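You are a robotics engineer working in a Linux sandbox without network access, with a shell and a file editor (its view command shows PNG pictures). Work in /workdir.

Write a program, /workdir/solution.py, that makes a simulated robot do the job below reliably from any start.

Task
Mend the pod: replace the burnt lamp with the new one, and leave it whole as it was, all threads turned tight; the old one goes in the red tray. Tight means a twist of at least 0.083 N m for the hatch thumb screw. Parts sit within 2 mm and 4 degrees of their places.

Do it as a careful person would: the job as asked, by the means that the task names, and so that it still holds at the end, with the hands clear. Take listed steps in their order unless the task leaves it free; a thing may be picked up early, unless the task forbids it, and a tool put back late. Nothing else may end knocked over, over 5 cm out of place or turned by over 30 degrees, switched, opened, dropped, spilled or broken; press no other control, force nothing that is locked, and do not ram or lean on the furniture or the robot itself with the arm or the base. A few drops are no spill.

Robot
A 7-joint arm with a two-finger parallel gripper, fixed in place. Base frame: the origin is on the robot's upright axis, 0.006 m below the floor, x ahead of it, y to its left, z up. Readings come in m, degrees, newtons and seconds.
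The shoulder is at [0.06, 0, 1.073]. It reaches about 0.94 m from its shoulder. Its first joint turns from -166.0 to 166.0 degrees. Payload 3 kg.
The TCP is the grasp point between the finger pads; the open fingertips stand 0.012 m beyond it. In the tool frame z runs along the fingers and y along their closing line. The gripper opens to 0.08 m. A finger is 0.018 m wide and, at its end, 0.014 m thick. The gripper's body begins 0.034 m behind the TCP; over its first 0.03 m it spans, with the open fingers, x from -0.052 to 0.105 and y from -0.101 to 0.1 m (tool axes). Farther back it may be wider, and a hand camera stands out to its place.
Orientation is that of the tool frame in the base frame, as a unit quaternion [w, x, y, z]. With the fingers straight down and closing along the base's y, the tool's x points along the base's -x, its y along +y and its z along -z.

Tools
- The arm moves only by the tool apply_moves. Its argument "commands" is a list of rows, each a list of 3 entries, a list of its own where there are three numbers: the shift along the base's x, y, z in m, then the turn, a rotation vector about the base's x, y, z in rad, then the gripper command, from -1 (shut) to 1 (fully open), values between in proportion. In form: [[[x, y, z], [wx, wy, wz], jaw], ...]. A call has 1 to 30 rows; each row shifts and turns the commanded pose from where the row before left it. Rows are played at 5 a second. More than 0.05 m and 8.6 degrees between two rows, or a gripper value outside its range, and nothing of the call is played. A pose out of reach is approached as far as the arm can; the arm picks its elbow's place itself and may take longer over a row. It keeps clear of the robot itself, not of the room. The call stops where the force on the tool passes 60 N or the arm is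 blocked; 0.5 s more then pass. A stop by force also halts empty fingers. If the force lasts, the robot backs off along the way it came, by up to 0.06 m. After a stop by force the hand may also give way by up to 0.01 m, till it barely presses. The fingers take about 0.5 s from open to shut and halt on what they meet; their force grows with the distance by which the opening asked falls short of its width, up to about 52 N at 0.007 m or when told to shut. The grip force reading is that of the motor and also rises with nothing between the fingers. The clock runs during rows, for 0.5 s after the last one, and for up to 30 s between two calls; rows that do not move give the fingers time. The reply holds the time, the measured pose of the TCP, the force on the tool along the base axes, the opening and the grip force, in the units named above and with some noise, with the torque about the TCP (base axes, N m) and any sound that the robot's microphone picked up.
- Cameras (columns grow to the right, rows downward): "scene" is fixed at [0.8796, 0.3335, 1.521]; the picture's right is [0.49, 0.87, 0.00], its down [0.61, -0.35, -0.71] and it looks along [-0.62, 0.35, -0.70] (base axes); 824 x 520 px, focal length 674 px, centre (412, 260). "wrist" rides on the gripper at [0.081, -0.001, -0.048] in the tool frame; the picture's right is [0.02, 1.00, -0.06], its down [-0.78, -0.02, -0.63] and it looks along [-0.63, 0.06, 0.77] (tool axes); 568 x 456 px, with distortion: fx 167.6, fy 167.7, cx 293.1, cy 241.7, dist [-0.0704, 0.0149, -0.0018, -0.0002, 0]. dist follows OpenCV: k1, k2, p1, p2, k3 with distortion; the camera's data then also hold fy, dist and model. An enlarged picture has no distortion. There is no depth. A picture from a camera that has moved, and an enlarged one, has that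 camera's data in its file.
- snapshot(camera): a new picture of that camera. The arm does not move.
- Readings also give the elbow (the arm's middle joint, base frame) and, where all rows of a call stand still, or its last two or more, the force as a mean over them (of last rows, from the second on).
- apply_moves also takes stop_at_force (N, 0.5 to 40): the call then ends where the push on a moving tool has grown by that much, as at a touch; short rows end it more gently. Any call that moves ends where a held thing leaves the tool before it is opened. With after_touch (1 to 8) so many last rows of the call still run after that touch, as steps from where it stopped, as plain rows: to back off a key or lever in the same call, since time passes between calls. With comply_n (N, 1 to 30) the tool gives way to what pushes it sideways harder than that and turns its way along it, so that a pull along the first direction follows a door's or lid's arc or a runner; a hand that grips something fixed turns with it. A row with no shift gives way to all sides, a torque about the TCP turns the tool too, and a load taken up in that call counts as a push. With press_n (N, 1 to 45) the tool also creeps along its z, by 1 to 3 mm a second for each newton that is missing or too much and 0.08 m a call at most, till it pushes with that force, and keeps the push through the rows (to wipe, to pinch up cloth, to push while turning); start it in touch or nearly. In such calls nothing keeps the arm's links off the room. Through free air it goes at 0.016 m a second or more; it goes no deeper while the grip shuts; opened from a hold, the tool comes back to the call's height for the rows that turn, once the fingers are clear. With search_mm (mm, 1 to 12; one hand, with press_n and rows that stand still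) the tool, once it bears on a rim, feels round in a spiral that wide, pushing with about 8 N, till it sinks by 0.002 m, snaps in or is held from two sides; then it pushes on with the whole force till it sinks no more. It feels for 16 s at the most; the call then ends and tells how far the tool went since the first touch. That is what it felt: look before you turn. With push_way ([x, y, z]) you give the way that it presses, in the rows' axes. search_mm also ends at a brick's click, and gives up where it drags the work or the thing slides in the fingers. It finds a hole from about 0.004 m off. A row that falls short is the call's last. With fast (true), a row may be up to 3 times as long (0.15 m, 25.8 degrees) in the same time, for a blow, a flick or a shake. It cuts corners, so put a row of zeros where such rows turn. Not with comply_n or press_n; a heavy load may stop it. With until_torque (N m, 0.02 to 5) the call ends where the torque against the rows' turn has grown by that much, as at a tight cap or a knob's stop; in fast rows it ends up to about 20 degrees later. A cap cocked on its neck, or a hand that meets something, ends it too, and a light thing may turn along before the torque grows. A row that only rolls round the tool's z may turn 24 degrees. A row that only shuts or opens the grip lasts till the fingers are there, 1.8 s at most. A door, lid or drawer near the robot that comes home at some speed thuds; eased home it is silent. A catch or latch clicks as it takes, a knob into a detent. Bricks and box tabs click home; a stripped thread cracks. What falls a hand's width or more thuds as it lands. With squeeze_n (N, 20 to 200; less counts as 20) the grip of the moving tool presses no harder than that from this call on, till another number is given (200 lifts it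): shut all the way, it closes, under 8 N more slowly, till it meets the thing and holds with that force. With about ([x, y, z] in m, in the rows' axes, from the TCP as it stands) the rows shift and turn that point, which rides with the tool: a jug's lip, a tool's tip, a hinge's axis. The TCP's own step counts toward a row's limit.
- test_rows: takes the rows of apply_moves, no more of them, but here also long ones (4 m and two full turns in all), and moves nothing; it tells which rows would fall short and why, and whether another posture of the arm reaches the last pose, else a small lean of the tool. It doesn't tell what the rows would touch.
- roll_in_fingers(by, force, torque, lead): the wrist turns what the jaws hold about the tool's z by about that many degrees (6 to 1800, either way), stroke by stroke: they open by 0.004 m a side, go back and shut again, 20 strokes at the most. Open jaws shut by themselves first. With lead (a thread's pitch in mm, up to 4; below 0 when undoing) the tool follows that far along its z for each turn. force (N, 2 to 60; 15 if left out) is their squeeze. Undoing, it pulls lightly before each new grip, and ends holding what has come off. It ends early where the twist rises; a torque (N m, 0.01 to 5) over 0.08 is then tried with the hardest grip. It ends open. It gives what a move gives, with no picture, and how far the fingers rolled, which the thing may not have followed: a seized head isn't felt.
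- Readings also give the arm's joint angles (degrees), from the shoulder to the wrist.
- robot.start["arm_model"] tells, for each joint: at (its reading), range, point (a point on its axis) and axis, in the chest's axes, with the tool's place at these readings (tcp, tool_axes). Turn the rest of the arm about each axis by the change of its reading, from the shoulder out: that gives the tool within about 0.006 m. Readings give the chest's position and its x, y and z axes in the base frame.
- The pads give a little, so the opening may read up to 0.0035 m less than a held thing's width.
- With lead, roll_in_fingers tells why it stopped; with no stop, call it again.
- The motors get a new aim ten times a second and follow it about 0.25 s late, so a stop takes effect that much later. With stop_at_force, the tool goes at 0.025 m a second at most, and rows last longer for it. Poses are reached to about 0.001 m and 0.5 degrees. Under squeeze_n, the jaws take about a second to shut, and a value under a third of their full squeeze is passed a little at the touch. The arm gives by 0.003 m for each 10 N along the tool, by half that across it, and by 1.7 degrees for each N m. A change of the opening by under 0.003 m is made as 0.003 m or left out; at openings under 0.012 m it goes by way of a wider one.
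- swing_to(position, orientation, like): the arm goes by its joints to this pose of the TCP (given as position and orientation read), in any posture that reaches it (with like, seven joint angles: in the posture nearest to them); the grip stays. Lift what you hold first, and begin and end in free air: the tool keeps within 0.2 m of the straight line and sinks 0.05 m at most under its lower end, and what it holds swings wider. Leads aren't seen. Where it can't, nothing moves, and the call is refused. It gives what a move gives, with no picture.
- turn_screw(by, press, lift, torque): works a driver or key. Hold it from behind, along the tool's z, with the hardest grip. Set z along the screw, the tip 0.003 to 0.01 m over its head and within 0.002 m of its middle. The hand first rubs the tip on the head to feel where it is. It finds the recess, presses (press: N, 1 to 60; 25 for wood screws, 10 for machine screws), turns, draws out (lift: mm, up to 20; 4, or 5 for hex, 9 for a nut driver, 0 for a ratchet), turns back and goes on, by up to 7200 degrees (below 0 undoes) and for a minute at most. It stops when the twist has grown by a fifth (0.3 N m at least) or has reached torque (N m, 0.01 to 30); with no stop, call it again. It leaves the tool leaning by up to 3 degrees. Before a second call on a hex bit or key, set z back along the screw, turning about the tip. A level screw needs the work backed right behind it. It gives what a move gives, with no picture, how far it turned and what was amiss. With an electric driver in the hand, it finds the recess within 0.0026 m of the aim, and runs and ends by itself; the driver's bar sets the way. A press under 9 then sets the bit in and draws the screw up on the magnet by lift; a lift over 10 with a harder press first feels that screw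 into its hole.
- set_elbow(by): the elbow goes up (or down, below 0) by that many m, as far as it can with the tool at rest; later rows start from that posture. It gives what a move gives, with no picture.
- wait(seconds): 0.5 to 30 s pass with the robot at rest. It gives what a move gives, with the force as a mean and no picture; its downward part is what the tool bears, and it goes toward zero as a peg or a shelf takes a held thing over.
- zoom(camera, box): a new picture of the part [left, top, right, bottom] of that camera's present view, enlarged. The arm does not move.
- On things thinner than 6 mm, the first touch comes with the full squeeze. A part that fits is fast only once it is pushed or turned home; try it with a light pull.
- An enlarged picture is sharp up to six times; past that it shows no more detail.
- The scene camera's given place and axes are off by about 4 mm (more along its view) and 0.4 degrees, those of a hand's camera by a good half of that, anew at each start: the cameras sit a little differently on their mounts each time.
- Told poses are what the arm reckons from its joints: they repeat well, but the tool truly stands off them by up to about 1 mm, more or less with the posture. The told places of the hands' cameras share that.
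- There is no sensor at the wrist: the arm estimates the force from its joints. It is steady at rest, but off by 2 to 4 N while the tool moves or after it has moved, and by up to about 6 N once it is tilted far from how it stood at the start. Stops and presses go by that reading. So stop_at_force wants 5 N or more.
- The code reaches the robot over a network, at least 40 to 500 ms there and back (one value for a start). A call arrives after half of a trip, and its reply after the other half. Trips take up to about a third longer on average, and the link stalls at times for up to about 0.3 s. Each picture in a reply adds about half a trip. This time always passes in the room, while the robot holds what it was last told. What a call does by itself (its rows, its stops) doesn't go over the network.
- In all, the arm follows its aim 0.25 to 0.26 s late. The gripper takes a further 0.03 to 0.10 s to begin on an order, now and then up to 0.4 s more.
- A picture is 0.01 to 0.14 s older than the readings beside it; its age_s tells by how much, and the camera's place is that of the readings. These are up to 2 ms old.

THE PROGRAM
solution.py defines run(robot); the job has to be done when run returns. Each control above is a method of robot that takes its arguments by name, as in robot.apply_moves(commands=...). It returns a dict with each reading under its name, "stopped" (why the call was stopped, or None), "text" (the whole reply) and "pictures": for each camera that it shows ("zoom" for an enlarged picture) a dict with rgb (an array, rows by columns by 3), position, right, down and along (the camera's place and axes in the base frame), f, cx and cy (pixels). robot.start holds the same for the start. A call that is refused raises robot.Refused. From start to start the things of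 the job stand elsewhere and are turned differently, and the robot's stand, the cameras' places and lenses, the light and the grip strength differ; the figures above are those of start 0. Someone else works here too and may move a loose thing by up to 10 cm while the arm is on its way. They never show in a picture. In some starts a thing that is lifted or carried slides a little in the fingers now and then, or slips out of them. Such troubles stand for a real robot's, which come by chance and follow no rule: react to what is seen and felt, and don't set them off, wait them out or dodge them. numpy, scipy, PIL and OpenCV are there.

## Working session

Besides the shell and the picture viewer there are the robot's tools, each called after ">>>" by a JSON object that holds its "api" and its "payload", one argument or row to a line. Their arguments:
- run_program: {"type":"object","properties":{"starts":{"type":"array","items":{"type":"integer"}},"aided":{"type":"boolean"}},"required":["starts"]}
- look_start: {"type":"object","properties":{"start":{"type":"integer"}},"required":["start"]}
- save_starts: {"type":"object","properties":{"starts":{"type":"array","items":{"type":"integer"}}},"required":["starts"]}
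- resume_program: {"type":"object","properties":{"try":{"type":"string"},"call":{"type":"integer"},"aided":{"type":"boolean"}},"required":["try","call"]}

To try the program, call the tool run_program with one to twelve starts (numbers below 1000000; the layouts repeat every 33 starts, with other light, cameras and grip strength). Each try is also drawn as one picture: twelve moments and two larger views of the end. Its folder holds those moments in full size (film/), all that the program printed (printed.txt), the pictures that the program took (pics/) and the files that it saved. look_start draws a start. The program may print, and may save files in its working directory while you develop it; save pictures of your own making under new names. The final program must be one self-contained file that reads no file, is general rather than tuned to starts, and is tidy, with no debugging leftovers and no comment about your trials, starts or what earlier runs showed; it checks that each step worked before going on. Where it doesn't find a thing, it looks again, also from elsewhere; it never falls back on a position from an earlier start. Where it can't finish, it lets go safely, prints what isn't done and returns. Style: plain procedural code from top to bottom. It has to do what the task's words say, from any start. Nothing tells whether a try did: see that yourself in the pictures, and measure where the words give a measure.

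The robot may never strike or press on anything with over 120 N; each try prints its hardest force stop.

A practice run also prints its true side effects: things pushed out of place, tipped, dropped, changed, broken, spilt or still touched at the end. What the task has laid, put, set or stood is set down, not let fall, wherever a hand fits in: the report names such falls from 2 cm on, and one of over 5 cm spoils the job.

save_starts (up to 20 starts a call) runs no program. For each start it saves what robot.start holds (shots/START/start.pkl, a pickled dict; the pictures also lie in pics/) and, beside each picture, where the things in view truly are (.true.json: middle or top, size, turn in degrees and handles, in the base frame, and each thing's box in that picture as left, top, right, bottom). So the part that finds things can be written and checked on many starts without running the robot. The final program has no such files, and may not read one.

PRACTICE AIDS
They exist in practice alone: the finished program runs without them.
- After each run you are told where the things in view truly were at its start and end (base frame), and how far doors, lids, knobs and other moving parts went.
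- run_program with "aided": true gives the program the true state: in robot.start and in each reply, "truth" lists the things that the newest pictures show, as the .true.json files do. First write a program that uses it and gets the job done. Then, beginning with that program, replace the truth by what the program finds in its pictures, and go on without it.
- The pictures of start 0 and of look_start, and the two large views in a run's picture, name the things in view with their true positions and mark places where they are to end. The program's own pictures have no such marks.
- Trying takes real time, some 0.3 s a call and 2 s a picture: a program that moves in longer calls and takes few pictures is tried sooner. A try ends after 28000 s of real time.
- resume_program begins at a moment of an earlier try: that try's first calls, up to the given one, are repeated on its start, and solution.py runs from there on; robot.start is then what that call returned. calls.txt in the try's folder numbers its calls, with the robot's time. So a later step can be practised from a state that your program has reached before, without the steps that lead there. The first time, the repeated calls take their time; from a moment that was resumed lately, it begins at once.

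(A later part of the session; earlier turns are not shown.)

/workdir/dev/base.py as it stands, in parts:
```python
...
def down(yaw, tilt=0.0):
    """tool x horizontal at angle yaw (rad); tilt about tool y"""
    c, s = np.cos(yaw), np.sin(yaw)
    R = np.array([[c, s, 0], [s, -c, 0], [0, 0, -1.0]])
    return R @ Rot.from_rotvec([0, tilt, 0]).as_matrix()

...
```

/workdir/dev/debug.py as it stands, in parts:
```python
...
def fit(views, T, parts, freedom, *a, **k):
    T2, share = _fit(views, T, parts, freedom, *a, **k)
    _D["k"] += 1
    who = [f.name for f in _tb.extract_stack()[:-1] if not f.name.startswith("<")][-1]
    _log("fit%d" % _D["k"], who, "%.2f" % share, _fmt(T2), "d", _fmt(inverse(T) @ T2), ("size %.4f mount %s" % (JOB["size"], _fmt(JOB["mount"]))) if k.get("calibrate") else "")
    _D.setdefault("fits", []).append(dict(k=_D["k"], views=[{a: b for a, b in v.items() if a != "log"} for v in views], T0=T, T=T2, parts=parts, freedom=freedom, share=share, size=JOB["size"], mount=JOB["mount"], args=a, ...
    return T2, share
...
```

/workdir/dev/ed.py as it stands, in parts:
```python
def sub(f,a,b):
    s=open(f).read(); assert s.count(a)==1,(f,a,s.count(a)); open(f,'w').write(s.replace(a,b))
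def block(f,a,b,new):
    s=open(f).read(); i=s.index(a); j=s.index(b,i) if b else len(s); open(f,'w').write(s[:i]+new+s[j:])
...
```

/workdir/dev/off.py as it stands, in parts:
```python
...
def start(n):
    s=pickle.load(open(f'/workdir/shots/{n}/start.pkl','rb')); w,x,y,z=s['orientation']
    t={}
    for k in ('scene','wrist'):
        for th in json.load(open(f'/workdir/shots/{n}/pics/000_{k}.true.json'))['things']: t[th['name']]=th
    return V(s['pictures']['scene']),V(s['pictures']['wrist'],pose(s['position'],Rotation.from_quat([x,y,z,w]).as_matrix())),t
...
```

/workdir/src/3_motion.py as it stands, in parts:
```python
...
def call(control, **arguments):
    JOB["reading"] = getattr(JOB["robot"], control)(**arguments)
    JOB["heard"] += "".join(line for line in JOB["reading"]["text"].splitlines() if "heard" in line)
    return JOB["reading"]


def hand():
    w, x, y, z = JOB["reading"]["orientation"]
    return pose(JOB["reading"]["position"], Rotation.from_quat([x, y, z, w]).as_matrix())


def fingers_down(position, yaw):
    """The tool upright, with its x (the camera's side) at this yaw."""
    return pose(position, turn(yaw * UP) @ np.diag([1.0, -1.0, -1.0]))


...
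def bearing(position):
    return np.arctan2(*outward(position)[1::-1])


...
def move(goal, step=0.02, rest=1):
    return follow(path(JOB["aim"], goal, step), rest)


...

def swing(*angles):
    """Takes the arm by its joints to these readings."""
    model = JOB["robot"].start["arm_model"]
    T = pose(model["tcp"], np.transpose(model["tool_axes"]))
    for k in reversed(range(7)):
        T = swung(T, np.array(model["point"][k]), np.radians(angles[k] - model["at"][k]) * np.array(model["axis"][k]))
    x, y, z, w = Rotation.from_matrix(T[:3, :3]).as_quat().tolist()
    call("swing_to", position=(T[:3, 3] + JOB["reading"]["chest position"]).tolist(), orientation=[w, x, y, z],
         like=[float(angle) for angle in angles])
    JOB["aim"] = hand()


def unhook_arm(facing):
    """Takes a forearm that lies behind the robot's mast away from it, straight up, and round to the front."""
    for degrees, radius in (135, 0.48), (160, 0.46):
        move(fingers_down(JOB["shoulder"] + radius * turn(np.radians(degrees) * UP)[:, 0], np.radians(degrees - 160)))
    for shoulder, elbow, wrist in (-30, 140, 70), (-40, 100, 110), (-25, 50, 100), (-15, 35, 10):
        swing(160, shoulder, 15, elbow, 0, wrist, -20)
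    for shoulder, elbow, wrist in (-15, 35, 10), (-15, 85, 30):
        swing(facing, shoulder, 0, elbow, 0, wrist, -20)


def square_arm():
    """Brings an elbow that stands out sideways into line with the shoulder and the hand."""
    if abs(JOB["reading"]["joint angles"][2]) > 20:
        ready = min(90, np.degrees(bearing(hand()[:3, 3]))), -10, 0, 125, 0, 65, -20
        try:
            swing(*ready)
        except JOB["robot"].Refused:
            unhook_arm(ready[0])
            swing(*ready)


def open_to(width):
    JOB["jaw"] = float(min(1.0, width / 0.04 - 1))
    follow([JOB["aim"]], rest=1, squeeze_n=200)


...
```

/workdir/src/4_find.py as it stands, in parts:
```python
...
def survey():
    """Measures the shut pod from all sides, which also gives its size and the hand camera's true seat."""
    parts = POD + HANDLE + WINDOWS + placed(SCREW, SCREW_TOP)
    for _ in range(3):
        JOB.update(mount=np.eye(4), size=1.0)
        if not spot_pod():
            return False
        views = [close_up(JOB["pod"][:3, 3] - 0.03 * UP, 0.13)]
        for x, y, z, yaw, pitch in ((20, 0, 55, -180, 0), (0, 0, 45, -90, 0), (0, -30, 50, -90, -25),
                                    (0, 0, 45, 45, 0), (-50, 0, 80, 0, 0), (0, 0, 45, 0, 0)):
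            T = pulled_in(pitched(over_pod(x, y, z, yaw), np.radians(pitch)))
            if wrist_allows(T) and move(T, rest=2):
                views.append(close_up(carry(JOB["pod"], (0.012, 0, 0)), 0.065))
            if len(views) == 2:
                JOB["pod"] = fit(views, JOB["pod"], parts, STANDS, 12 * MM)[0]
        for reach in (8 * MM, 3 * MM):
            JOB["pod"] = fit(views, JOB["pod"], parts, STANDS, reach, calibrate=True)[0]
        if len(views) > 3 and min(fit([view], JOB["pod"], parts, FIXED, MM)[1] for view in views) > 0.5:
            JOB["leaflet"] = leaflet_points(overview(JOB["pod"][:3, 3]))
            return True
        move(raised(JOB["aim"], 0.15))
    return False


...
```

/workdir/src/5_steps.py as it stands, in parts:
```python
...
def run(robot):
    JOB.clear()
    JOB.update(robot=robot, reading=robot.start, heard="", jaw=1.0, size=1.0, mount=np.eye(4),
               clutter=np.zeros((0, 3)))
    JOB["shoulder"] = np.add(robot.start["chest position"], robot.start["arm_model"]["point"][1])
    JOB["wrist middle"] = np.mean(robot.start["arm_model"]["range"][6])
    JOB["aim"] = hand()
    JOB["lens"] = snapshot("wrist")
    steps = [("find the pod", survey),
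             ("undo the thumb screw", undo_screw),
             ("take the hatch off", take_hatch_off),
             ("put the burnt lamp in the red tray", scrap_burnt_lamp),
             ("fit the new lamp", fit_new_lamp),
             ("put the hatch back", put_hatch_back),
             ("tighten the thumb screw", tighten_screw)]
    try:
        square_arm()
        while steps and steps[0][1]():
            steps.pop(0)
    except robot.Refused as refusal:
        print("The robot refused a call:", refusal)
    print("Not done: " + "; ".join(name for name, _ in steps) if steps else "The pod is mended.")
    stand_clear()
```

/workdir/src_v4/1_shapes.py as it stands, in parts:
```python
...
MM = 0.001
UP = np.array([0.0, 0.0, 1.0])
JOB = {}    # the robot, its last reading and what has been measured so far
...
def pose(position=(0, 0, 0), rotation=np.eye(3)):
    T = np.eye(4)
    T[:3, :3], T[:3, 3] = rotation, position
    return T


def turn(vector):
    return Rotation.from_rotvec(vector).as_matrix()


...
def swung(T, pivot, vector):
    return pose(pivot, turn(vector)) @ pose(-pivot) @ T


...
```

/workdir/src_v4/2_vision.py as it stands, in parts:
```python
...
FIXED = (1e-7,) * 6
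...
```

```bash
cd /workdir && cat src/1_shapes.py src/2_vision.py; cat dev/build.py; cat dev/ed.py; cat dev/lg; ls dev; ls
```

```text
"""Mend the pod: swap its burnt lamp for the new one and close it up again.

Things are found by their colours, then measured by fitting the outlines of
their parts to the pictures. Poses are 4 x 4 matrices in the base frame.
"""
import cv2
import numpy as np
from scipy.ndimage import gaussian_filter1d
from scipy.spatial.transform import Rotation

MM = 0.001
UP = np.array([0.0, 0.0, 1.0])
JOB = {}    # the robot, its last reading and what has been measured so far


# ---------------------------------------------------------------- geometry

def pose(position=(0, 0, 0), rotation=np.eye(3)):
    T = np.eye(4)
    T[:3, :3], T[:3, 3] = rotation, position
    return T


def turn(vector):
    return Rotation.from_rotvec(vector).as_matrix()


def turn_between(A, B):
    return Rotation.from_matrix(B[:3, :3] @ A[:3, :3].T).as_rotvec()


def nudge(step):
    return pose(step[:3], turn(step[3:6]))


def pitched(T, angle):
    return T @ pose(rotation=turn((0, angle, 0)))


def level_pose(position, yaw):
    return pose(position, turn(yaw * UP))


def raised(T, height):
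    return pose(height * UP) @ T


def swung(T, pivot, vector):
    return pose(pivot, turn(vector)) @ pose(-pivot) @ T


def inverse(T):
    return np.linalg.inv(T)


def carry(T, points):
    return np.asarray(points) @ T[:3, :3].T + T[:3, 3]


def length(vectors):
    return np.linalg.norm(vectors, axis=-1)


def yaw_of(T):
    return np.arctan2(T[1, 0], T[0, 0])


def tilt_of(T):
    return np.degrees(np.arccos(np.clip(T[2, 2], -1, 1)))


def apart(A, B):
    return length(A[:3, 3] - B[:3, 3])


def hidden_by(box, eye, points):
    """Whether the line from the eye to each point passes through the box."""
    way = points - eye + 1e-12
    a, b = (box.min(0) - eye) / way, (box.max(0) - eye) / way
    enter, leave = np.minimum(a, b).max(-1), np.maximum(a, b).min(-1)
    return (enter < leave) & (enter < 1) & (leave > 0)


# ------------------------------------------------------------------ shapes
# Given in mm; their common scale is measured on the pod. The pod's and the
# hatch's origin is the middle of the hatch's top, with x towards the nose.
# The origin of a lamp, the block or the tray is the middle of its foot.

def corners(xs, ys, zs):
    return np.array([[x, y, z] for x in xs for y in ys for z in zs]) * MM


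def both(value):
    return -value, value


def ring(x, radius, z, count=24):
    angles = np.arange(count) * 2 * np.pi / count
    return np.c_[x + radius * np.cos(angles), radius * np.sin(angles), np.full(count, z)] * MM


def part(tint, *points, facing=None, behind=()):
    """A convex part that has more of the tint than what is round it."""
    return {"tint": tint, "points": np.vstack(points), "facing": facing, "behind": behind}


def placed(parts, offset):
    return [dict(piece, points=piece["points"] + offset) for piece in parts]


def band(xs):
    parts = [part("red", corners(xs, both(13.63), [0]), facing=UP)]
    for side in both(1):
        knee = corners(xs, [side * 24.18], [-10.66])
        parts.append(part("red", corners(xs, [side * 13.63], [0]), knee, facing=(0, side * 0.7, 0.7)))
        parts.append(part("red", corners(xs, [side * 24.18], [-38]), knee, facing=(0, side, 0)))
    return parts


TINTS = {"red": (1, -1, 0), "yellow": (0.3, 0.7, -1), "green": (-1, 1, 0), "blue": (-1, 0, 1),
         "sky": (0, -1, 1), "pale": (-0.7, 0, 1), "dark": (-0.33, -0.34, -0.33), "dull": (-1, 0, 0),
         "rust": (1.3, -1.5, 0)}
CHROMA = np.array([[1, 0, 0], [-1, 1, 0], [0, -1, 1]])
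PAINT = {"white": (220, 210, 180), "brown": (165, 105, 70), "brass": (225, 160, 55),
         "black": (48, 45, 42), "blue": (55, 100, 175), "wood": (200, 160, 108), "table": (85, 110, 85)}

HULL = corners((-112, 108), both(21), (-50, -4))
HULL_ROOM = corners((-136, 126), both(26), (-63, 1))
SCREW_ROOM = corners((29, 45), both(8), (1, 17))
NOSE_BAND = band((65.05, 71.56))
STAND = [part("dark", corners((-81.88, 80.93), both(40.12), (-70.8, -62.1)), behind=[HULL_ROOM])]
POD = NOSE_BAND + band((-77.25, -70.87)) + STAND
HANDLE = [part("red", corners((-43.45, 7.92), both(6.08), [0]), corners((-42.75, -0.51), both(6.29), [12.14]),
               behind=[SCREW_ROOM])]
WINDOWS = [part("blue", corners((x, x + 11.29), [side * 24.07], (-22.23, -15.79)), facing=(0, side, 0))
           for side in both(1) for x in -46.63 + 17.34 * np.arange(4)]
POST = [part("dark", ring(36.75, 2.52, -5.31), facing=UP)]
SOCKET = [part("dark", corners(both(17.24), both(6.69), (-7.5, 0))),
          part("yellow", corners(both(9.47), both(1.74), (0, 4.3)), corners(both(7.88), both(0.3), [6.5]))]
SCREW = [part("yellow", ring(0, 7.62, -7.4), ring(0, 7.62, -0.8), ring(0, 6.9, 0))]
LAMP_BODY = corners(both(17.22), both(7.57), (0, 12.25))
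BULBS = [part("sky", ring(x, 2.7, 12.25, 12), ring(x, 2.3, 14.8, 12), ring(x, 1.2, 16.4, 12),
              behind=[LAMP_BODY * 0.99]) for x in (-10.61, 0, 10.61)]
NEW_LAMP = [part("green", LAMP_BODY)] + BULBS
BURNT_LAMP = [part("rust", LAMP_BODY)]
BURNT_IN_TRAY = [part("dull", LAMP_BODY)]
SHELL = [part("pale", corners(both(56.5), both(13.5), [0]), corners(both(56.5), both(24), (-24.7, -10.6)),
              behind=[corners((side * 50, side * 60), both(26), (-30, 2)) for side in both(1)])]

SCREW_TOP = np.array([37.0, 0, 11.2]) * MM      # in the pod, screwed home
SEAT = np.array([-15.26, 0, -23.2]) * MM        # the lamp's foot in the pod
LAMP_MIDDLE = np.array([0, 0, 6.1]) * MM
LAMP_TOP = np.array([0, 0, 16.4]) * MM
BOARD_TOP = np.array([0, 0, -73.2]) * MM        # under the pod
BOARD_THICKNESS = 8.5 * MM
HATCH_DEPTH = 24.7 * MM
HANDLE_WIDTH, SCREW_WIDTH = 12.4 * MM, 15.2 * MM
LAMP_WIDTH, LAMP_LENGTH = 15.1 * MM, 34.4 * MM
THREAD_PITCH = 0.8 * MM
TIGHT = 0.1                                     # N m, a fifth over what the task asks
FINGERTIP = 12.7 * MM                           # beyond the TCP
HATCH = HANDLE + WINDOWS + SHELL
HELD_HATCH = HATCH + placed(SCREW, SCREW_TOP)

# For finding a thing: spots of colour to start from, and points with their paint.
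POD_LOOKS = {
    "seeds": [("blue", np.array([116, 0, -14]) * MM)],
    "solid": HULL,
    "marks": [("white", corners((-83, -63, 60, 79), (-8, 0, 8), [0])),
              ("white", corners((-100, 95), (-6, 0, 6), [-3])),
              ("brown", corners((-74, 68.3), (-8, 0, 8), [0])),
              ("black", corners(np.linspace(-72, 72, 7), both(35), [-62])),
              ("black", corners((-129, -123), both(5), [-13])),
              ("blue", corners((114, 118), both(4), [-15])),
              ("wood", corners(np.linspace(-100, 100, 7), both(52), [-73]))]}
HATCH_MARKS = [("white", corners(np.linspace(-50, 50, 6), both(17), [-3])),
               ("white", corners((19, 53), [0], [0])),
               ("brown", corners(np.linspace(-38, -4, 6), [0], [10])),
               ("brass", ring(37, 2, 10, 4))]
SHUT_POD_LOOKS = {
    "seeds": POD_LOOKS["seeds"] + [("yellow", SCREW_TOP - 3 * MM * UP)],
    "solid": HULL,
    "marks": POD_LOOKS["marks"] + HATCH_MARKS}
HATCH_CLOSE_LOOKS = {
    "solid": corners(both(56), both(26), (-12, -9)),
    "marks": HATCH_MARKS + [("white", corners((-52, 19), both(9), [0])),
                            ("white", corners((-52, -32, -15, 2, 25, 50), both(24), [-19])),
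                            ("brown", corners((-40, 0), both(3.5), [6])),
                            ("blue", corners(-41 + 17.34 * np.arange(4), both(24), [-19]))]}


def hatch_looks(ground):
    return {"seeds": [("red", np.array([-19, 0, 8]) * MM), ("yellow", SCREW_TOP - 3 * MM * UP)],
            "solid": corners(both(56), both(22), (-24, -7)),
            "marks": HATCH_MARKS + [(ground, corners(np.linspace(-50, 50, 5), both(31), [-24.7])),
                                    (ground, corners(both(68), both(12), [-24.7]))]}


# ---------------------------------------------------------------- pictures

def view_of(picture, on_hand):
    rgb = cv2.GaussianBlur(np.asarray(picture["rgb"], np.float32), (0, 0), 0.8)
    return {"told": pose(picture["position"], np.c_[picture["right"], picture["down"], picture["along"]]),
            "focal": np.array([picture["f"], picture.get("fy", picture["f"])], float),
            "centre": np.array([picture["cx"], picture["cy"]]) - 0.5,
            "dist": picture.get("dist"),
            "log": np.log(rgb + 12),
            "hand": hand() if on_hand else None,
            "width": JOB["reading"]["width"]}


def camera_of(view):
    return view["told"] if view["hand"] is None else view["told"] @ JOB["mount"]


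def pixels(view, points, camera=None):
    seen = carry(inverse(camera_of(view) if camera is None else camera), points)
    flat = seen[..., :2] / np.maximum(seen[..., 2:], 1e-4)
    if view["dist"] is not None:
        square = (flat ** 2).sum(-1, keepdims=True).clip(0, 4)
        flat = flat * (1 + view["dist"][0] * square + view["dist"][1] * square ** 2)
    return flat * view["focal"] + view["centre"]


def on_level(view, uv, height):
    """Where the rays through these pixels come down to that height."""
    bent = flat = (np.asarray(uv, float) - view["centre"]) / view["focal"]
    for _ in range(0 if view["dist"] is None else 12):
        square = (flat ** 2).sum(-1, keepdims=True).clip(0, 4)
        flat = bent / (1 + view["dist"][0] * square + view["dist"][1] * square ** 2)
    camera = camera_of(view)
    way = flat @ camera[:3, :2].T + camera[:3, 2]
    return camera[:3, 3] + way * ((height - camera[2, 3]) / np.minimum(way[..., 2], -1e-3))[..., None]


def in_picture(view, uv, margin=0):
    rows, columns = view["log"].shape[:2]
    return (uv >= margin).all(-1) & (uv <= [columns - 1 - margin, rows - 1 - margin]).all(-1)


def colours_at(view, uv):
    grid = uv.clip(-10, 5000).astype(np.float32).reshape(-1, uv.shape[-2], 2)
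    found = cv2.remap(view["log"], grid, None, cv2.INTER_LINEAR, borderMode=cv2.BORDER_REPLICATE)
    return found.reshape(uv.shape[:-1] + (3,))


def hand_boxes(width):
    """The fingers, the gripper's body and its camera as boxes in the tool frame."""
    half = width / 2 / MM
    pads = [corners(both(9.5), (side * half, side * (half + 15)), (-9, 12.7)) for side in both(1)]
    shanks = [corners(both(10.5), (side * (half + 5), side * (half + 27)), (-34, -5)) for side in both(1)]
    return pads + shanks + [corners(both(30), both(102), (-150, -36)), corners((-52, 0), both(21), (-150, -38)),
                            corners((0, 106), both(24), (-100, -33))]


def behind_hand(view, points):
    if view["hand"] is None:
        return np.zeros(points.shape[:-1], bool)
    to_tool = inverse(view["hand"])
    eye, points = carry(to_tool, camera_of(view)[:3, 3]), carry(to_tool, points)
    return np.any([hidden_by(box, eye, points) for box in hand_boxes(view["width"] - 1.5 * MM)[:5]], 0)


def spots(view, tint, count=30):
    """The pixels where a patch stands out most by this tint."""
    image = view["log"] @ np.float32(TINTS[tint])
    blurs = [cv2.GaussianBlur(image, (0, 0), sigma) for sigma in (2, 4, 8, 16, 32)]
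    best = np.max([fine - coarse for fine, coarse in zip(blurs, blurs[1:])], 0)
    rows, columns = np.nonzero(best == cv2.dilate(best, np.ones((9, 9))))
    order = np.argsort(-best[rows, columns])[:count]
    return np.c_[columns, rows][order]


def likeness(view, looks, places, turns):
    """How well the picture agrees with a thing's paint, for many poses of it (1 at best)."""
    blend = np.array([[0.2, 1, 0], [0.2, -1, 1], [0.2, 0, -1]])
    marks = np.vstack([points for _, points in looks["marks"]]) * JOB["size"]
    paint = np.log([np.add(PAINT[name], 12) for name, points in looks["marks"] for _ in points]) @ blend
    uv = pixels(view, places[..., None, :] + marks @ np.swapaxes(turns, -1, -2))
    eye = (camera_of(view)[:3, 3] - places)[..., None, :] @ turns
    open_to_view = ~hidden_by(looks["solid"] * JOB["size"], eye, marks)
    weight = (open_to_view & in_picture(view, uv))[..., None] + 1e-9
    found = colours_at(view, uv) @ blend
    found, paint = (weight * (c - (weight * c).sum(-2, keepdims=True) / weight.sum(-2, keepdims=True))
                    for c in (found, paint))
    match = 2 * (found * paint).sum((-1, -2)) / ((found ** 2 + paint ** 2).sum((-1, -2)) + 1e-6)
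    return match * np.sqrt(weight.sum((-1, -2)) / np.maximum(open_to_view.sum(-1), 1))


def search(view, looks, heights):
    """Likely poses of an upright thing with its origin at one of the heights: (likeness, pose), best first."""
    turns = turn(np.radians(np.arange(0, 360, 6))[:, None] * UP)
    found = []
    for tint, anchor in looks["seeds"]:
        anchor = anchor * JOB["size"]
        for uv in spots(view, tint):
            places = on_level(view, uv, np.asarray(heights) + anchor[2])[:, None] - turns @ anchor
            score = likeness(view, looks, places, turns)
            i, j = np.unravel_index(score.argmax(), score.shape)
            found.append((score[i, j], pose(places[i, j], turns[j])))
    found.sort(key=lambda item: -item[0])
    return sorted((polish([view], looks, T, (3 * MM, 3 * MM, 0, 0, 0, 0.05)) for _, T in found[:6]),
                  key=lambda item: -item[0])


def polish(views, looks, T, spreads, count=300):
    """Moves a pose to where it looks most alike, by about the spreads: x, y, height along the sight, three turns."""
    dice = np.random.default_rng(0)
    sight = T[:3, 3] - camera_of(views[0])[:3, 3]
    places, turns, best = T[None, :3, 3], T[None, :3, :3], [0]
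    for narrowing in (1, 0.7, 0.5, 0.35, 0.25, 0.15, 0.1):
        steps = dice.normal(0, narrowing, (count, 6)) * spreads
        steps[:len(best)] = 0
        places = places[np.resize(best, count)] + steps[:, :3] * [1, 1, 0] + steps[:, 2:3] * sight / sight[2]
        turns = turns[np.resize(best, count)] @ turn(steps[:, 3:])
        score = np.mean([likeness(view, looks, places, turns) for view in views], 0)
        best = np.argsort(-score)[:count // 100]
    return score[best[0]], pose(places[best[0]], turns[best[0]])


def outline(view, T, piece):
    """Points on the visible outline of a part (in the thing's frame), with their outward normals in the picture."""
    camera, points = camera_of(view), piece["points"] * JOB["size"]
    eye = carry(inverse(T), camera[:3, 3])
    towards = eye - points.mean(0)
    if carry(inverse(camera) @ T, points)[:, 2].min() < 0.01 or (
            piece["facing"] is not None and towards @ piece["facing"] < 0.25 * length(towards)):
        return np.zeros((0, 3)), np.zeros((0, 2))
    uv = pixels(view, carry(T, points))
    order = cv2.convexHull(uv.astype(np.float32), returnPoints=False)[:, 0]
    samples, normals = [np.zeros((0, 3))], [np.zeros((0, 2))]
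    for i, j in zip(order, np.roll(order, -1)):
        side = uv[j] - uv[i]
        if length(side) > 1.5:
            count = int(np.clip(length(side) / 6, 1, 16))
            samples.append(points[i] + (np.arange(count)[:, None] + 0.5) / count * (points[j] - points[i]))
            normals.append(np.tile([side[1], -side[0]] / length(side), (count, 1)))
    samples, normals = np.vstack(samples), np.vstack(normals)
    seen = in_picture(view, pixels(view, carry(T, samples)), 4) & ~behind_hand(view, carry(T, samples))
    for box in piece["behind"]:
        seen &= ~hidden_by(box * JOB["size"], eye, samples)
    return samples[seen], normals[seen]


def edges(view, T, parts, reach):
    """For each outline point the nearest strong edge: points, normals, edge pixels, found or not, pixels a metre."""
    result = []
    for piece in parts:
        samples, normals = outline(view, T, piece)
        if not len(samples):
            continue
        uv = pixels(view, carry(T, samples))
        scale = view["focal"][0] / length(carry(T, samples) - camera_of(view)[:3, 3])
        span = int(max(4, reach * scale.mean())) + 2
        steps = np.arange(-span, span + 0.1, 0.5)
        profile = colours_at(view, uv[:, None] + normals[:, None] * steps[:, None]) @ np.float32(TINTS[piece["tint"]])
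        fall = -6 * gaussian_filter1d(profile, 1.5, order=1, mode="nearest")
        peak = np.argmax((fall * (1 - 0.5 * (steps / span) ** 2))[:, 1:-1], 1) + 1
        before, top, after = (fall[np.arange(len(peak)), peak + k] for k in (-1, 0, 1))
        at = steps[peak] + np.clip(0.25 * (before - after) / np.minimum(before - 2 * top + after, -1e-6), -0.75, 0.75)
        result.append((samples, normals, uv + normals * at[:, None], (top > 0.08) & (np.abs(at) < span - 1), scale))
    return [np.concatenate(column) for column in zip(*result)]


# How freely a fit may shift (m) and turn (rad) a thing along and about its own axes.
FIXED = (1e-7,) * 6
UPRIGHT_SHIFT = (1e-7, 1e-7, 0.01, 1e-6, 1e-6, 1e-6)
IN_FINGERS = (0.01, 0.001, 0.01, 0.001, 0.02, 0.005)
SLIDES = (0.01, 0.01, 1e-6, 1e-6, 1e-6, 0.1)
STANDS = (0.01, 0.01, 0.01, 1e-6, 1e-6, 0.1)
TUMBLES = (0.01, 0.01, 0.01, 0.1, 0.1, 0.1)


def best_fit(fits):
    return max(fits, key=lambda result: result[1])


def fit(views, T, parts, freedom, reach=4 * MM, calibrate=False):
    """Moves a pose till the parts' outlines lie on the pictures' edges; gives it and the share that then do.

    With calibrate, the hand camera's seat and the things' size are fitted along with it.
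    """
    count = 13 if calibrate else 6
    stiffness = 1 / np.r_[freedom, [0.5 * MM] * 3, [0.001] * 3, 0.01][:count] ** 2
    moved, share = np.zeros(count), 0.0
    for width in np.r_[np.geomspace(reach, 0.7 * MM, 7), 0.7 * MM, 0.7 * MM]:
        slopes, misses, scales, total = [], [], [], 0
        for view in views:
            columns = edges(view, T, parts, width)
            if not columns:
                continue
            total += len(columns[0])
            samples, normals, targets, _, scale = (column[columns[3]] for column in columns)
            tried = []
            for step in np.vstack([np.zeros(13), 1e-6 * np.eye(13)[:count]]):
                uv = pixels(view, carry(T @ nudge(step), samples * (1 + step[12])), camera_of(view) @ nudge(step[6:]))
                tried.append(((uv - targets) * normals).sum(1))
            misses.append(tried[0])
            slopes.append((np.array(tried[1:]) - tried[0]).T / 1e-6)
            scales.append(scale)
        if sum(map(len, misses)) < 8:
            return T, 0.0
        slopes, misses, scales = np.vstack(slopes), np.concatenate(misses), np.concatenate(scales)
        step = np.zeros(count)
        for k in range(10):
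            weighted = slopes.T / (1 + ((misses + slopes @ step) / np.maximum(0.5, width * scales * 0.65 ** k)) ** 2)
            step = -np.linalg.solve(weighted @ slopes + np.diag(stiffness), weighted @ misses + stiffness * moved)
        T = T @ nudge(step)
        moved[:6] += step[:6]
        if calibrate:
            JOB["mount"] = JOB["mount"] @ nudge(step[6:])
            JOB["size"] *= 1 + step[12]
        share = (np.abs(misses + slopes @ step) < np.maximum(1.0, 0.35 * MM * scales)).sum() / total
    return T, share
import sys,glob,re,pickle
import numpy as np
src=''.join(open(f).read() for f in sorted(glob.glob('/workdir/src/[0-9]*.py')))
if len(sys.argv)>1 and sys.argv[1]=='clean':
    open('/workdir/solution.py','w').write(src); sys.exit()
names=re.findall(r'^def (\w+)',''.join(open(f).read() for f in sorted(glob.glob('/workdir/src/[4-9]*.py'))),re.M)
steps="survey undo_screw take_hatch_off scrap_burnt_lamp fit_new_lamp put_hatch_back tighten_screw".split()
skip=set(open('/workdir/dev/skip.txt').read().split())
quiet=[n for n in "see_screw see_tray lamp_grip hatch_grip measure_hatch measure_lamp nose_shift leaflet_points".split() if n in names]+['search']
loud=[n for n in names if n not in skip and n not in steps and n not in quiet]
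res=b''; extra=''
if len(sys.argv)>2:
    J=pickle.load(open(sys.argv[1],'rb'))
    for k,v in J.items():
        if isinstance(v,dict) and 'log' in v: v['log']=np.zeros(v['log'].shape[:2]+(0,),np.float32)
    res=pickle.dumps(J); extra='\n'+open(sys.argv[2]).read()
open('/workdir/solution.py','w').write(src+'\n_LOUD=%r\n_QUIET=%r\n_SAVE=True\n_RESUME=%r\n'%(loud,quiet,res)+'_INJECT=%s\n'%__import__('os').environ.get('INJ','{}')+open('/workdir/dev/debug.py').read()+extra)
def sub(f,a,b):
    s=open(f).read(); assert s.count(a)==1,(f,a,s.count(a)); open(f,'w').write(s.replace(a,b))
def block(f,a,b,new):
    s=open(f).read(); i=s.index(a); j=s.index(b,i) if b else len(s); open(f,'w').write(s[:i]+new+s[j:])
V='src/2_vision.py'; M='src/3_motion.py'; F='src/4_find.py'; S='src/5_steps.py'; H='src/1_shapes.py'
#!/bin/bash
# lg run from_regex [to_regex] [filter-out regex]
awk -v a="$2" -v b="${3:-NEVERMATCH}" '$0~a{p=1} p{print} p&&$0~b{exit}' /workdir/runs/$1/log.txt | sed 's/  */ /g; s/, / /g; s/stopped in row \([0-9]*\): the force on the tool changed.*aske/TOUCH\1/; s/ -\?0\.0 -\?0\.0\]/]/g' | grep -v -E "${4:-NEVERMATCH}" | cut -c1-200
base.py
build.py
closed.pkl
debug.py
e1.py
e10.py
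e2.py
e3.py
e4.py
e5.py
e6.py
e7.py
e8.py
e9.py
ed.py
ev.py
fit.py
geom.pkl
lg
mont.py
off.py
ov.py
rect.py
s1.py
s2.py
shape.py
skip.txt
sl.py
t40.py
t41.py
t42.py
t43.py
t44.py
t45.py
t46.py
t47.py
t48.py
t49.py
t50.py
t51.py
t52.py
t53.py
t54.py
t55.py
tw.py
vw.py
x1.py
x2.py
dev
pics
runs
shots
solution.py
src
src_v1
src_v2
src_v3
src_v4
start0
```

```bash
cd /workdir && ls runs | tail -30; cat dev/debug.py; for d in runs/046*67*; do echo $d; ls $d; cat $d/log.txt | cut -c1-260 | head -40; done
```

```text
038_start332
038_start67
039_start18
039_start22
039_start319
039_start4
039_start55
039_start67
040_start22
040_start319
040_start4
040_start67
041_start319
041_start67
042_start146
042_start319
043_start319
043_start67
046_start1
046_start319
046_start3322
046_start3364
046_start3393
046_start3454
046_start3463
046_start3466
046_start3586
046_start4
046_start67
046_start700000


# ======================= development wrapper =======================
import pickle as _pk, time as _tm, traceback as _tb
from PIL import Image as _Im
_D = {"n": 0, "k": 0, "truth": {}, "log": open("log.txt", "w"), "depth": 0}
def _log(*a):
    print("  " * _D["depth"], *a, file=_D["log"], flush=True)
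def _fmt(x):
    if isinstance(x, np.ndarray) and x.shape == (4, 4):
        e = Rotation.from_matrix(x[:3, :3] @ (np.diag([1., -1, -1]) if x[2, 2] < 0 else np.eye(3))).as_euler("ZYX", degrees=True)
        return "[%.1f %.1f %.1f|%.1f %.1f %.1f]" % (*(x[:3, 3] * 1000), *e)
    if isinstance(x, (tuple, list)) and len(x) < 7: return "(" + " ".join(_fmt(y) for y in x) + ")"
    if isinstance(x, (float, np.floating)): return "%.4f" % x
    if isinstance(x, np.ndarray): return str(np.round(x, 4).tolist()) if x.size < 5 else "arr%s" % (x.shape,)
    if isinstance(x, (dict, list)): return "."
    return str(x)
class _Proxy:
    def __init__(s, r): s.r = r; s.start = r.start; s.Refused = r.Refused
    def __getattr__(s, name):
        def f(**k):
            cut = None
            if name == "apply_moves" and _INJECT and not empty() and len(k) == 1:
                st = [f.name for f in _tb.extract_stack()]
                step = [x for x in st if x in _INJECT]
                if step and "grip" not in st and not ("pry_lamp_out" in st and "move" not in st):
                    left = _D.setdefault("left", {})
                    if step[0] not in left:
                        left[step[0]] = np.random.default_rng(int(s.start["pictures"]["scene"]["rgb"].sum()) + len(step[0]) + _INJECT.get("seed", 0)).uniform(*_INJECT[step[0]]) / 1000
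                    for i, row in enumerate(k["commands"]):
                        left[step[0]] -= np.linalg.norm(row[0])
                        if left[step[0]] < 0: cut = i; left[step[0]] = 1e9; break
            if cut is not None:
                rows = [list(x) for x in k["commands"][:cut + 2]]
                for row in rows[cut:]: row[2] = (JOB["reading"]["width"] + 0.005) / 0.04 - 1
                k["commands"] = rows
                s.r.apply_moves(commands=rows)
                r = s.r.apply_moves(commands=[[[0, 0, 0], [0, 0, 0], -1]] * 2)
                if r["width"] < 0.004:
                    r["stopped"] = "left the tool"; r["text"] += "\nstopped INJECTED: left the tool"
                else: _D["left"][step[0]] = 0.002; r["stopped"] = None; _log("inject failed")
            else: r = getattr(s.r, name)(**k)
            _D["n"] += 1
            if "position" in r:
                w, x, y, z = r["orientation"]; T = pose(r["position"], Rotation.from_quat([x, y, z, w]).as_matrix())
                ex = [l[:70] for l in r["text"].split("\n") if l.split(":")[0] not in ("time","position","orientation","ft_force","torque","width","grip_force","joint angles","elbow","chest position","chest axes","mean force","stops so far","joints allow a turn about the tool's z of")]
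                _log("#%d %s%s t%.0f" % (_D["n"], name[:4], {a: (len(b) if a == "commands" else b) for a, b in k.items()}.values().__repr__()[12:-1], r["time"]), "pod" + _fmt(inverse(JOB["pod"]) @ T) if "pod" in JOB else _fmt(T), "F", r["ft_force"], "T", r["torque"], "w%.1f" % (r["width"] * 1000), "q3=%.0f q7=%.0f" % (r["joint angles"][2], r["joint angles"][6]), ex or "")
            t = r.get("truth")
            for th in (t["things"] if isinstance(t, dict) else t or []):
                if "centre" not in th or "duster" in th["name"]: continue
                v = (th["centre"], th.get("yaw"), th.get("tilt"), th.get("foot_top_z"))
                if _D["truth"].get(th["name"]) != v:
                    _D["truth"][th["name"]] = v; _log("      TRUE", th["name"], *v)
            return r
        return f
def _wrap(name, quiet=False):
    g = globals()[name]
    def f(*a, **k):
        if name in _STEPS:
            _pk.dump({k: v for k, v in JOB.items() if k not in ("robot", "view")}, open("job_%d_%s.pkl" % (_D["n"], name), "wb")) if _SAVE else None
        if name == _INJECT.get("stop"): return False
        if not quiet: _log(">", name, "#%d" % _D["n"]); _D["depth"] += 1
        r = g(*a, **k)
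        if not quiet: _D["depth"] -= 1
        _log("<", name, _fmt(r[:2] if name == "search" else r))
        return r
    globals()[name] = f
_fit = fit
def fit(views, T, parts, freedom, *a, **k):
    T2, share = _fit(views, T, parts, freedom, *a, **k)
    _D["k"] += 1
    who = [f.name for f in _tb.extract_stack()[:-1] if not f.name.startswith("<")][-1]
    _log("fit%d" % _D["k"], who, "%.2f" % share, _fmt(T2), "d", _fmt(inverse(T) @ T2), ("size %.4f mount %s" % (JOB["size"], _fmt(JOB["mount"]))) if k.get("calibrate") else "")
    _D.setdefault("fits", []).append(dict(k=_D["k"], views=[{a: b for a, b in v.items() if a != "log"} for v in views], T0=T, T=T2, parts=parts, freedom=freedom, share=share, size=JOB["size"], mount=JOB["mount"], args=a, who=who))
    return T2, share
_view_of = view_of
def view_of(p, h):
    v = _view_of(p, h); v["call"] = _D["n"]
    _D.setdefault("views", {})[_D["n"]] = dict({a: b for a, b in v.items() if a != "log"}, job={k: JOB[k] for k in JOB if k not in ("robot", "view", "lens", "reading")}, truth=dict(_D["truth"]), stack=[f.name for f in _tb.extract_stack() if f.name != "f"])
    return v
_STEPS = "survey undo_screw take_hatch_off scrap_burnt_lamp fit_new_lamp put_hatch_back tighten_screw".split()
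for _n in _STEPS + _LOUD: _wrap(_n)
for _n in _QUIET: _wrap(_n, True)
_run = run
def run(robot):
    t = _tm.process_time()
    try:
        if _RESUME:
            JOB.update(_pk.loads(_RESUME)); JOB["robot"] = _Proxy(robot); _after()
        else:
            _run(_Proxy(robot))
    except Exception:
        _log(_tb.format_exc()); print(_tb.format_exc()[-400:])
    _pk.dump((_D.get("fits"), _D.get("views")), open("fits.pkl", "wb"))
    print("calls", _D["n"], "sim %.0f" % JOB["reading"]["time"], "cpu %.0f" % (_tm.process_time() - t))
runs/046_start67
calls.txt
film
film.png
fits.pkl
log.txt
pics
printed.txt
solution.py
       TRUE pod hatch [0.224, 0.686, 0.818] -12.0 0 [0.799, 0.837]
       TRUE new lamp [0.372, 0.694, 0.755] 135.0 0 [0.749, 0.762]
       TRUE hatch thumb screw [0.262, 0.678, 0.824] -12.0 0 [0.812, 0.836]
 #2 appl[22] t6 [-279.3 338.4 1072.5|-25.0 -0.2 0.0] F [0.0, 0.9, -1.4] T [-0.05, 0.03, -0.02] w80.0 q3=56 q7=-35 
 #3 appl[12] t9 [-371.3 155.9 1072.5|-0.2 0.0 0.0] F [-0.1, 0.7, -1.6] T [-0.18, 0.02, -0.03] w80.0 q3=58 q7=-42 
 #4 swin[[-0.3291980746738798, 0.04096567299455176, 1.120987226030319], [-0.06132017678129603, 0.9914403681582038, 0.11308879237938294, 0.022288053840762437], [160.0, -30.0, 15.0, 140.0, 0.0, 70.0, -20.0]] t11 [-329.6 40.7 1121.0|12.9 -3.7 6.7] F [1.8, 0.3, 0.
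 #5 swin[[-0.2261355258437523, -0.019220863259293834, 1.4332699458557268], [-0.09989217221152066, 0.9876700572346222, 0.10694283568994706, -0.055611526391703296], [160.0, -40.0, 15.0, 100.0, 0.0, 110.0, -20.0]] t13 [-225.8 -19.3 1433.0|13.1 5.2 12.0] F [-0.4, 
 #6 swin[[-0.2037308842493581, -0.042667342178010624, 1.7232996602205375], [-0.15121705639661923, 0.8794239502557107, 0.13039400210327826, -0.4321392388882005], [160.0, -25.0, 15.0, 50.0, 0.0, 100.0, -20.0]] t15 [-203.9 -42.1 1723.6|30.9 46.2 32.8] F [0.5, 0.5
 #7 swin[[-0.032699522473774306, -0.05425384650132936, 2.0090959912579693], [0.2213541827271325, -0.25659164638262166, -0.06525481678176649, 0.9385653209460901], [160.0, -15.0, 15.0, 35.0, 0.0, 10.0, -20.0]] t18 [-32.4 -54.1 2009.1|149.9 27.1 -15.5] F [-2.7, -
 #8 swin[[0.05986776611710678, 0.07898808479458493, 2.0119141744762574], [0.791264289641614, -0.21200322624690224, 0.14845459895323365, 0.5540006209820447], [90.0, -15.0, 0.0, 35.0, 0.0, 10.0, -20.0]] t21 [60.2 78.6 2011.9|67.1 27.8 -11.2] F [-4.5, -9.8, -4.5]
 > stand_clear #8
   #9 appl[8] t22 [60.3 76.4 2013.9|67.2 28.0 -11.2] F [-2.7, -9.7, -5.3] T [-0.59, 0.38, -0.8] w80.0 q3=0 q7=-20 ['out of reach, approached as far as the arm can: row 1 (row 1: the arm ']
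 < stand_clear None
```

```bash
cd /workdir && cat runs/046_start67/printed.txt; cp -r src src_v5; python - <<'EOF'
exec(open('dev/ed.py').read())
block(M,'def swing(*angles):','def open_to(width):','''def swing(*angles):
    """Takes the arm by its joints to these readings; False where the robot sees no way there."""
    model = JOB["robot"].start["arm_model"]
    T = pose(model["tcp"], np.transpose(model["tool_axes"]))
    for k in reversed(range(7)):
        T = swung(T, np.array(model["point"][k]), np.radians(angles[k] - model["at"][k]) * np.array(model["axis"][k]))
    x, y, z, w = Rotation.from_matrix(T[:3, :3]).as_quat().tolist()
    try:
        call("swing_to", position=(T[:3, 3] + JOB["reading"]["chest position"]).tolist(), orientation=[w, x, y, z],
             like=[float(angle) for angle in angles])
    except JOB["robot"].Refused:
        return False
    JOB["aim"] = hand()
    return not JOB["reading"]["stopped"]


def unhook_arm(facing):
    """Takes a forearm that lies behind the robot's mast away from it, straight up, round to the front and down."""
    for degrees, radius in (135, 0.48), (160, 0.46):
        move(fingers_down(JOB["shoulder"] + radius * turn(np.radians(degrees) * UP)[:, 0], np.radians(degrees - 160)))
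    rising = (-30, 140, 70), (-40, 100, 110), (-25, 50, 100), (-15, 35, 40)
    return all(swing(base, shoulder, twist, elbow, 0, wrist, -20)
               for base, twist, way in ((160, 15, rising), (facing, 0, rising[::-1])) for shoulder, elbow, wrist in way)


def square_arm():
    """Brings an elbow that stands out sideways into line with the shoulder and the hand."""
    ready = min(90, np.degrees(bearing(hand()[:3, 3]))), -10, 0, 125, 0, 65, -20
    return abs(JOB["reading"]["joint angles"][2]) < 20 or swing(*ready) or (unhook_arm(ready[0]) and swing(*ready))


''')
sub(S,'''    steps = [("find the pod", survey),''','''    steps = [("bring the arm to the front", square_arm),
             ("find the pod", survey),''')
sub(S,'''        square_arm()
''','')
sub(F,'''        if len(views) > 3 and min(fit([view], JOB["pod"], parts, FIXED, MM)[1] for view in views) > 0.5:
''','''        shares = [fit([view], JOB["pod"], parts, FIXED, MM)[1] for view in views]
        if len(views) > 3 and np.mean(shares) > 0.65 and min(shares) > 0.3:
''')
EOF
sed -i 's/for base, twist, way in ((160, 15, rising)/for base, roll, way in ((160, 15, rising)/; s/swing(base, shoulder, twist, elbow/swing(base, shoulder, roll, elbow/' src/3_motion.py
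INJ='{"stop":"undo_screw"}' python dev/build.py
```

```text
The robot refused a call: it found no way there; nothing moved
Not done: find the pod; undo the thumb screw; take the hatch off; put the burnt lamp in the red tray; fit the new lamp; put the hatch back; tighten the thumb screw
calls 9 sim 22 cpu 0
```

>>> {"api": "run_program", "payload": {
  "starts": [67,319,3393],
  "aided": true
}}

```text
start 67: the program ran to its end; ended at 25 s after 12 calls; force stops 0; side effects: none; picture: runs/047_start67/film.png
truly, at the start (base frame, m): pod hatch middle [0.224, 0.686, 0.818], turned -12.0 degrees; new lamp middle [0.372, 0.694, 0.755], turned 135.0 degrees; hatch thumb screw middle [0.262, 0.678, 0.824], turned -12.0 degrees; red tray top [-0.01, 0.717, 0.753], turned -101.0 degrees
truly, at the end (base frame, m): pod hatch middle [0.224, 0.686, 0.818], turned -12.0 degrees; new lamp middle [0.372, 0.694, 0.755], turned 135.0 degrees; hatch thumb screw middle [0.262, 0.678, 0.824], turned -12.0 degrees; red tray top [-0.01, 0.717, 0.753], turned -101.0 degrees
Not done: bring the arm to the front; find the pod; undo the thumb screw; take the hatch off; put the burnt lamp in the red tray; fit the new lamp; put the hatch back; tighten the thumb screw
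calls 10 sim 24 cpu 0

start 319: the program ran to its end; ended at 25 s after 12 calls; force stops 0; side effects: none; picture: runs/047_start319/film.png
truly, at the start (base frame, m): pod hatch middle [0.212, 0.732, 0.821], turned -7.0 degrees; new lamp middle [0.417, 0.566, 0.752], turned -146.0 degrees; hatch thumb screw middle [0.249, 0.727, 0.828], turned 73.0 degrees; red tray top [0.001, 0.739, 0.759], turned -29.0 degrees
truly, at the end (base frame, m): pod hatch middle [0.212, 0.732, 0.821], turned -7.0 degrees; new lamp middle [0.417, 0.566, 0.752], turned -146.0 degrees; hatch thumb screw middle [0.249, 0.727, 0.828], turned 73.0 degrees; red tray top [0.001, 0.739, 0.759], turned -29.0 degrees
Not done: bring the arm to the front; find the pod; undo the thumb screw; take the hatch off; put the burnt lamp in the red tray; fit the new lamp; put the hatch back; tighten the thumb screw
calls 10 sim 25 cpu 0

start 3393: the program ran to its end; ended at 23 s after 12 calls; force stops 0; side effects: none; picture: runs/047_start3393/film.png
truly, at the start (base frame, m): pod hatch middle [0.217, 0.688, 0.816], turned 12.0 degrees; new lamp middle [0.396, 0.757, 0.756], turned -165.0 degrees; hatch thumb screw middle [0.253, 0.696, 0.823], turned 12.0 degrees; red tray top [-0.003, 0.738, 0.754], turned 139.0 degrees
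truly, at the end (base frame, m): pod hatch middle [0.217, 0.688, 0.816], turned 12.0 degrees; new lamp middle [0.396, 0.757, 0.756], turned -165.0 degrees; hatch thumb screw middle [0.253, 0.696, 0.823], turned 12.0 degrees; red tray top [-0.003, 0.738, 0.754], turned 139.0 degrees
Not done: bring the arm to the front; find the pod; undo the thumb screw; take the hatch off; put the burnt lamp in the red tray; fit the new lamp; put the hatch back; tighten the thumb screw
calls 10 sim 23 cpu 0
```

```bash
cd /workdir && for s in 67 319; do grep '#' runs/047_start$s/log.txt | sed 's/swin\[\[[^]]*\], \[[^]]*\],/swin/' | cut -c1-260; cat runs/047_start$s/calls.txt | cut -c1-200; done;  grep '#' runs/046_start319/log.txt | head -12| sed 's/swin\[\[[^]]*\], \[[^]]*\],/swin/' | cut -c1-260
```

```text
 #2 appl[22] t6 [-279.0 338.6 1072.9|-25.0 -0.2 0.0] F [0.0, -0.1, -2.2] T [0.0, 0.0, 0.0] w80.0 q3=56 q7=-35 
 #3 appl[12] t9 [-371.5 155.3 1072.7|0.2 0.0 0.0] F [0.9, 0.8, -1.4] T [-0.18, 0.08, -0.01] w80.0 q3=58 q7=-42 
 #4 swin [160.0, -30.0, 15.0, 140.0, 0.0, 70.0, -20.0]] t11 [-329.7 40.5 1120.9|12.9 -3.2 6.7] F [1.0, 0.7, 1.3] T [-0.26, 0.14, -0.01] w80.0 q3=18 q7=-22 
 #5 swin [160.0, -40.0, 15.0, 100.0, 0.0, 110.0, -20.0]] t13 [-225.9 -18.9 1433.0|13.0 5.0 12.0] F [0.1, -0.1, -1.7] T [-0.05, 0.04, -0.03] w80.0 q3=17 q7=-23 
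 #6 swin [160.0, -25.0, 15.0, 50.0, 0.0, 100.0, -20.0]] t16 [-203.2 -42.9 1723.3|31.4 46.1 33.3] F [2.3, -0.6, -0.9] T [-0.09, 0.39, -0.21] w80.0 q3=16 q7=-22 
 #7 swin [160.0, -15.0, 15.0, 35.0, 0.0, 40.0, -20.0]] t18 [-138.8 -41.0 1964.6|133.8 52.5 -36.1] F [1.9, -3.3, -0.8] T [-0.29, 0.17, -0.61] w80.0 q3=17 q7=-22 
 #8 swin [90.0, -15.0, 0.0, 35.0, 0.0, 40.0, -20.0]] t21 [60.0 187.4 1968.7|54.0 54.4 -30.8] F [-3.0, -9.3, -3.8] T [-0.2, 0.4, -0.82] w80.0 q3=-0 q7=-20 
 #9 swin [90.0, -25.0, 0.0, 50.0, 0.0, 100.0, -20.0]] t23 [59.9 248.6 1730.2|-57.6 50.6 25.9] F [-0.9, -3.9, -0.8] T [0.12, 0.21, -0.31] w80.0 q3=0 q7=-21 
 > stand_clear #9
   #10 appl[15] t24 [59.8 205.2 1746.5|-57.4 50.6 26.2] F [0.4, -4.9, -1.1] T [0.37, 0.18, -0.22] w80.0 q3=-0 q7=-20 ['out of reach, approached as far as the arm can: row 3 (row 3: the arm ']
1 0.2 s snapshot
2 5.5 s apply_moves
3 8.6 s apply_moves
4 11.2 s swing_to
5 13.2 s swing_to
6 15.7 s swing_to
7 17.9 s swing_to
8 20.7 s swing_to
9 23.0 s swing_to
10 24.5 s apply_moves
 #2 appl[22] t6 [-280.0 340.4 1072.8|-25.0 -0.1 -0.1] F [0.7, -0.3, -0.8] T [0.1, -0.04, 0.02] w80.1 q3=55 q7=-34 
 #3 appl[12] t9 [-372.8 157.7 1072.8|0.1 0.1 -0.1] F [1.0, -1.0, -0.3] T [0.07, 0.21, 0.03] w80.1 q3=58 q7=-42 
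 #4 swin [160.0, -30.0, 15.0, 140.0, 0.0, 70.0, -20.0]] t11 [-328.9 41.7 1120.7|12.6 -3.5 6.5] F [1.0, -0.1, -0.2] T [0.08, 0.17, -0.02] w80.1 q3=18 q7=-22 
 #5 swin [160.0, -40.0, 15.0, 100.0, 0.0, 110.0, -20.0]] t13 [-226.1 -18.8 1433.4|12.8 5.1 12.1] F [1.5, -1.2, 0.6] T [0.15, -0.01, -0.18] w80.1 q3=17 q7=-22 
 #6 swin [160.0, -25.0, 15.0, 50.0, 0.0, 100.0, -20.0]] t16 [-204.6 -42.2 1722.9|31.3 45.9 33.1] F [0.2, -2.0, -0.3] T [-0.05, -0.16, -0.53] w80.1 q3=16 q7=-22 
 #7 swin [160.0, -15.0, 15.0, 35.0, 0.0, 40.0, -20.0]] t18 [-139.1 -41.2 1964.3|133.7 52.6 -36.5] F [0.2, -3.2, -1.8] T [-0.54, -0.06, -1.05] w80.1 q3=17 q7=-22 
 #8 swin [90.0, -15.0, 0.0, 35.0, 0.0, 40.0, -20.0]] t21 [60.4 186.9 1968.0|54.1 54.4 -30.3] F [0.9, -2.1, -1.9] T [-0.51, -0.2, -0.35] w80.1 q3=0 q7=-20 
 #9 swin [90.0, -25.0, 0.0, 50.0, 0.0, 100.0, -20.0]] t23 [60.6 249.3 1730.0|-57.5 50.2 26.1] F [0.9, -1.6, -0.8] T [-0.18, -0.04, 0.0] w80.1 q3=0 q7=-21 
 > stand_clear #9
   #10 appl[15] t25 [59.8 205.1 1746.4|-57.2 50.4 26.4] F [0.7, -1.2, -1.6] T [-0.07, 0.05, 0.07] w80.1 q3=0 q7=-21 ['out of reach, approached as far as the arm can: row 3 (row 3: the arm ']
1 0.1 s snapshot
2 5.5 s apply_moves
3 8.7 s apply_moves
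4 11.3 s swing_to
5 13.3 s swing_to
6 15.6 s swing_to
7 17.9 s swing_to
8 20.9 s swing_to
9 23.2 s swing_to
10 24.8 s apply_moves
 #2 appl[22] t6 [-280.2 339.6 1072.5|-24.7 0.0 0.0] F [1.1, 0.0, -0.9] T [0.11, 0.03, 0.0] w80.1 q3=55 q7=-35 
 #3 appl[12] t9 [-372.6 157.0 1072.6|0.3 0.1 0.1] F [1.2, -0.4, -0.7] T [0.01, 0.24, 0.07] w80.1 q3=58 q7=-42 
 #4 swin [160.0, -30.0, 15.0, 140.0, 0.0, 70.0, -20.0]] t11 [-329.5 41.1 1120.9|12.6 -3.2 7.0] F [1.1, -0.9, -0.5] T [0.21, 0.12, 0.0] w80.1 q3=18 q7=-21 
 #5 swin [160.0, -40.0, 15.0, 100.0, 0.0, 110.0, -20.0]] t13 [-225.2 -19.0 1432.9|13.1 5.5 12.1] F [1.0, -0.8, 0.3] T [0.09, -0.01, -0.16] w80.1 q3=17 q7=-23 
 #6 swin [160.0, -25.0, 15.0, 50.0, 0.0, 100.0, -20.0]] t16 [-203.3 -42.0 1722.9|31.4 46.2 33.0] F [-0.1, -1.9, -0.6] T [-0.06, -0.1, -0.46] w80.1 q3=16 q7=-22 
 #7 swin [160.0, -15.0, 15.0, 35.0, 0.0, 10.0, -20.0]] t19 [-31.5 -53.9 2008.6|149.9 27.0 -15.6] F [0.3, -2.4, -0.7] T [-0.62, -0.32, -0.69] w80.1 q3=16 q7=-22 
 #8 swin [90.0, -15.0, 0.0, 35.0, 0.0, 10.0, -20.0]] t22 [60.3 79.5 2011.7|67.2 28.0 -11.3] F [1.0, -1.5, -1.5] T [-0.52, -0.14, -0.46] w80.1 q3=-1 q7=-19 
 #9 swin [90.0, -15.0, 0.0, 85.0, 0.0, 30.0, -20.0]] t24 [59.7 549.5 1658.4|-24.9 67.9 63.2] F [0.5, -2.4, -1.2] T [-0.3, 0.01, -0.09] w80.1 q3=3 q7=-22 
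 #10 swin [90.0, -10.0, 0.0, 125.0, 0.0, 65.0, -20.0]] t26 [60.0 496.9 1103.3|-70.0 -0.1 -0.2] F [0.5, -0.2, -0.3] T [0.1, -0.01, -0.07] w80.1 q3=1 q7=-20 
 > survey #10
   > spot_pod #10
     #12 appl[17] t34 pod[0.7 20.7 190.9|-73.4 0.1 0.2] F [1.6, -0.1, 0.1] T [0.07, -0.04, 0.03] w80.1 q3=-4 q7=-21 
```

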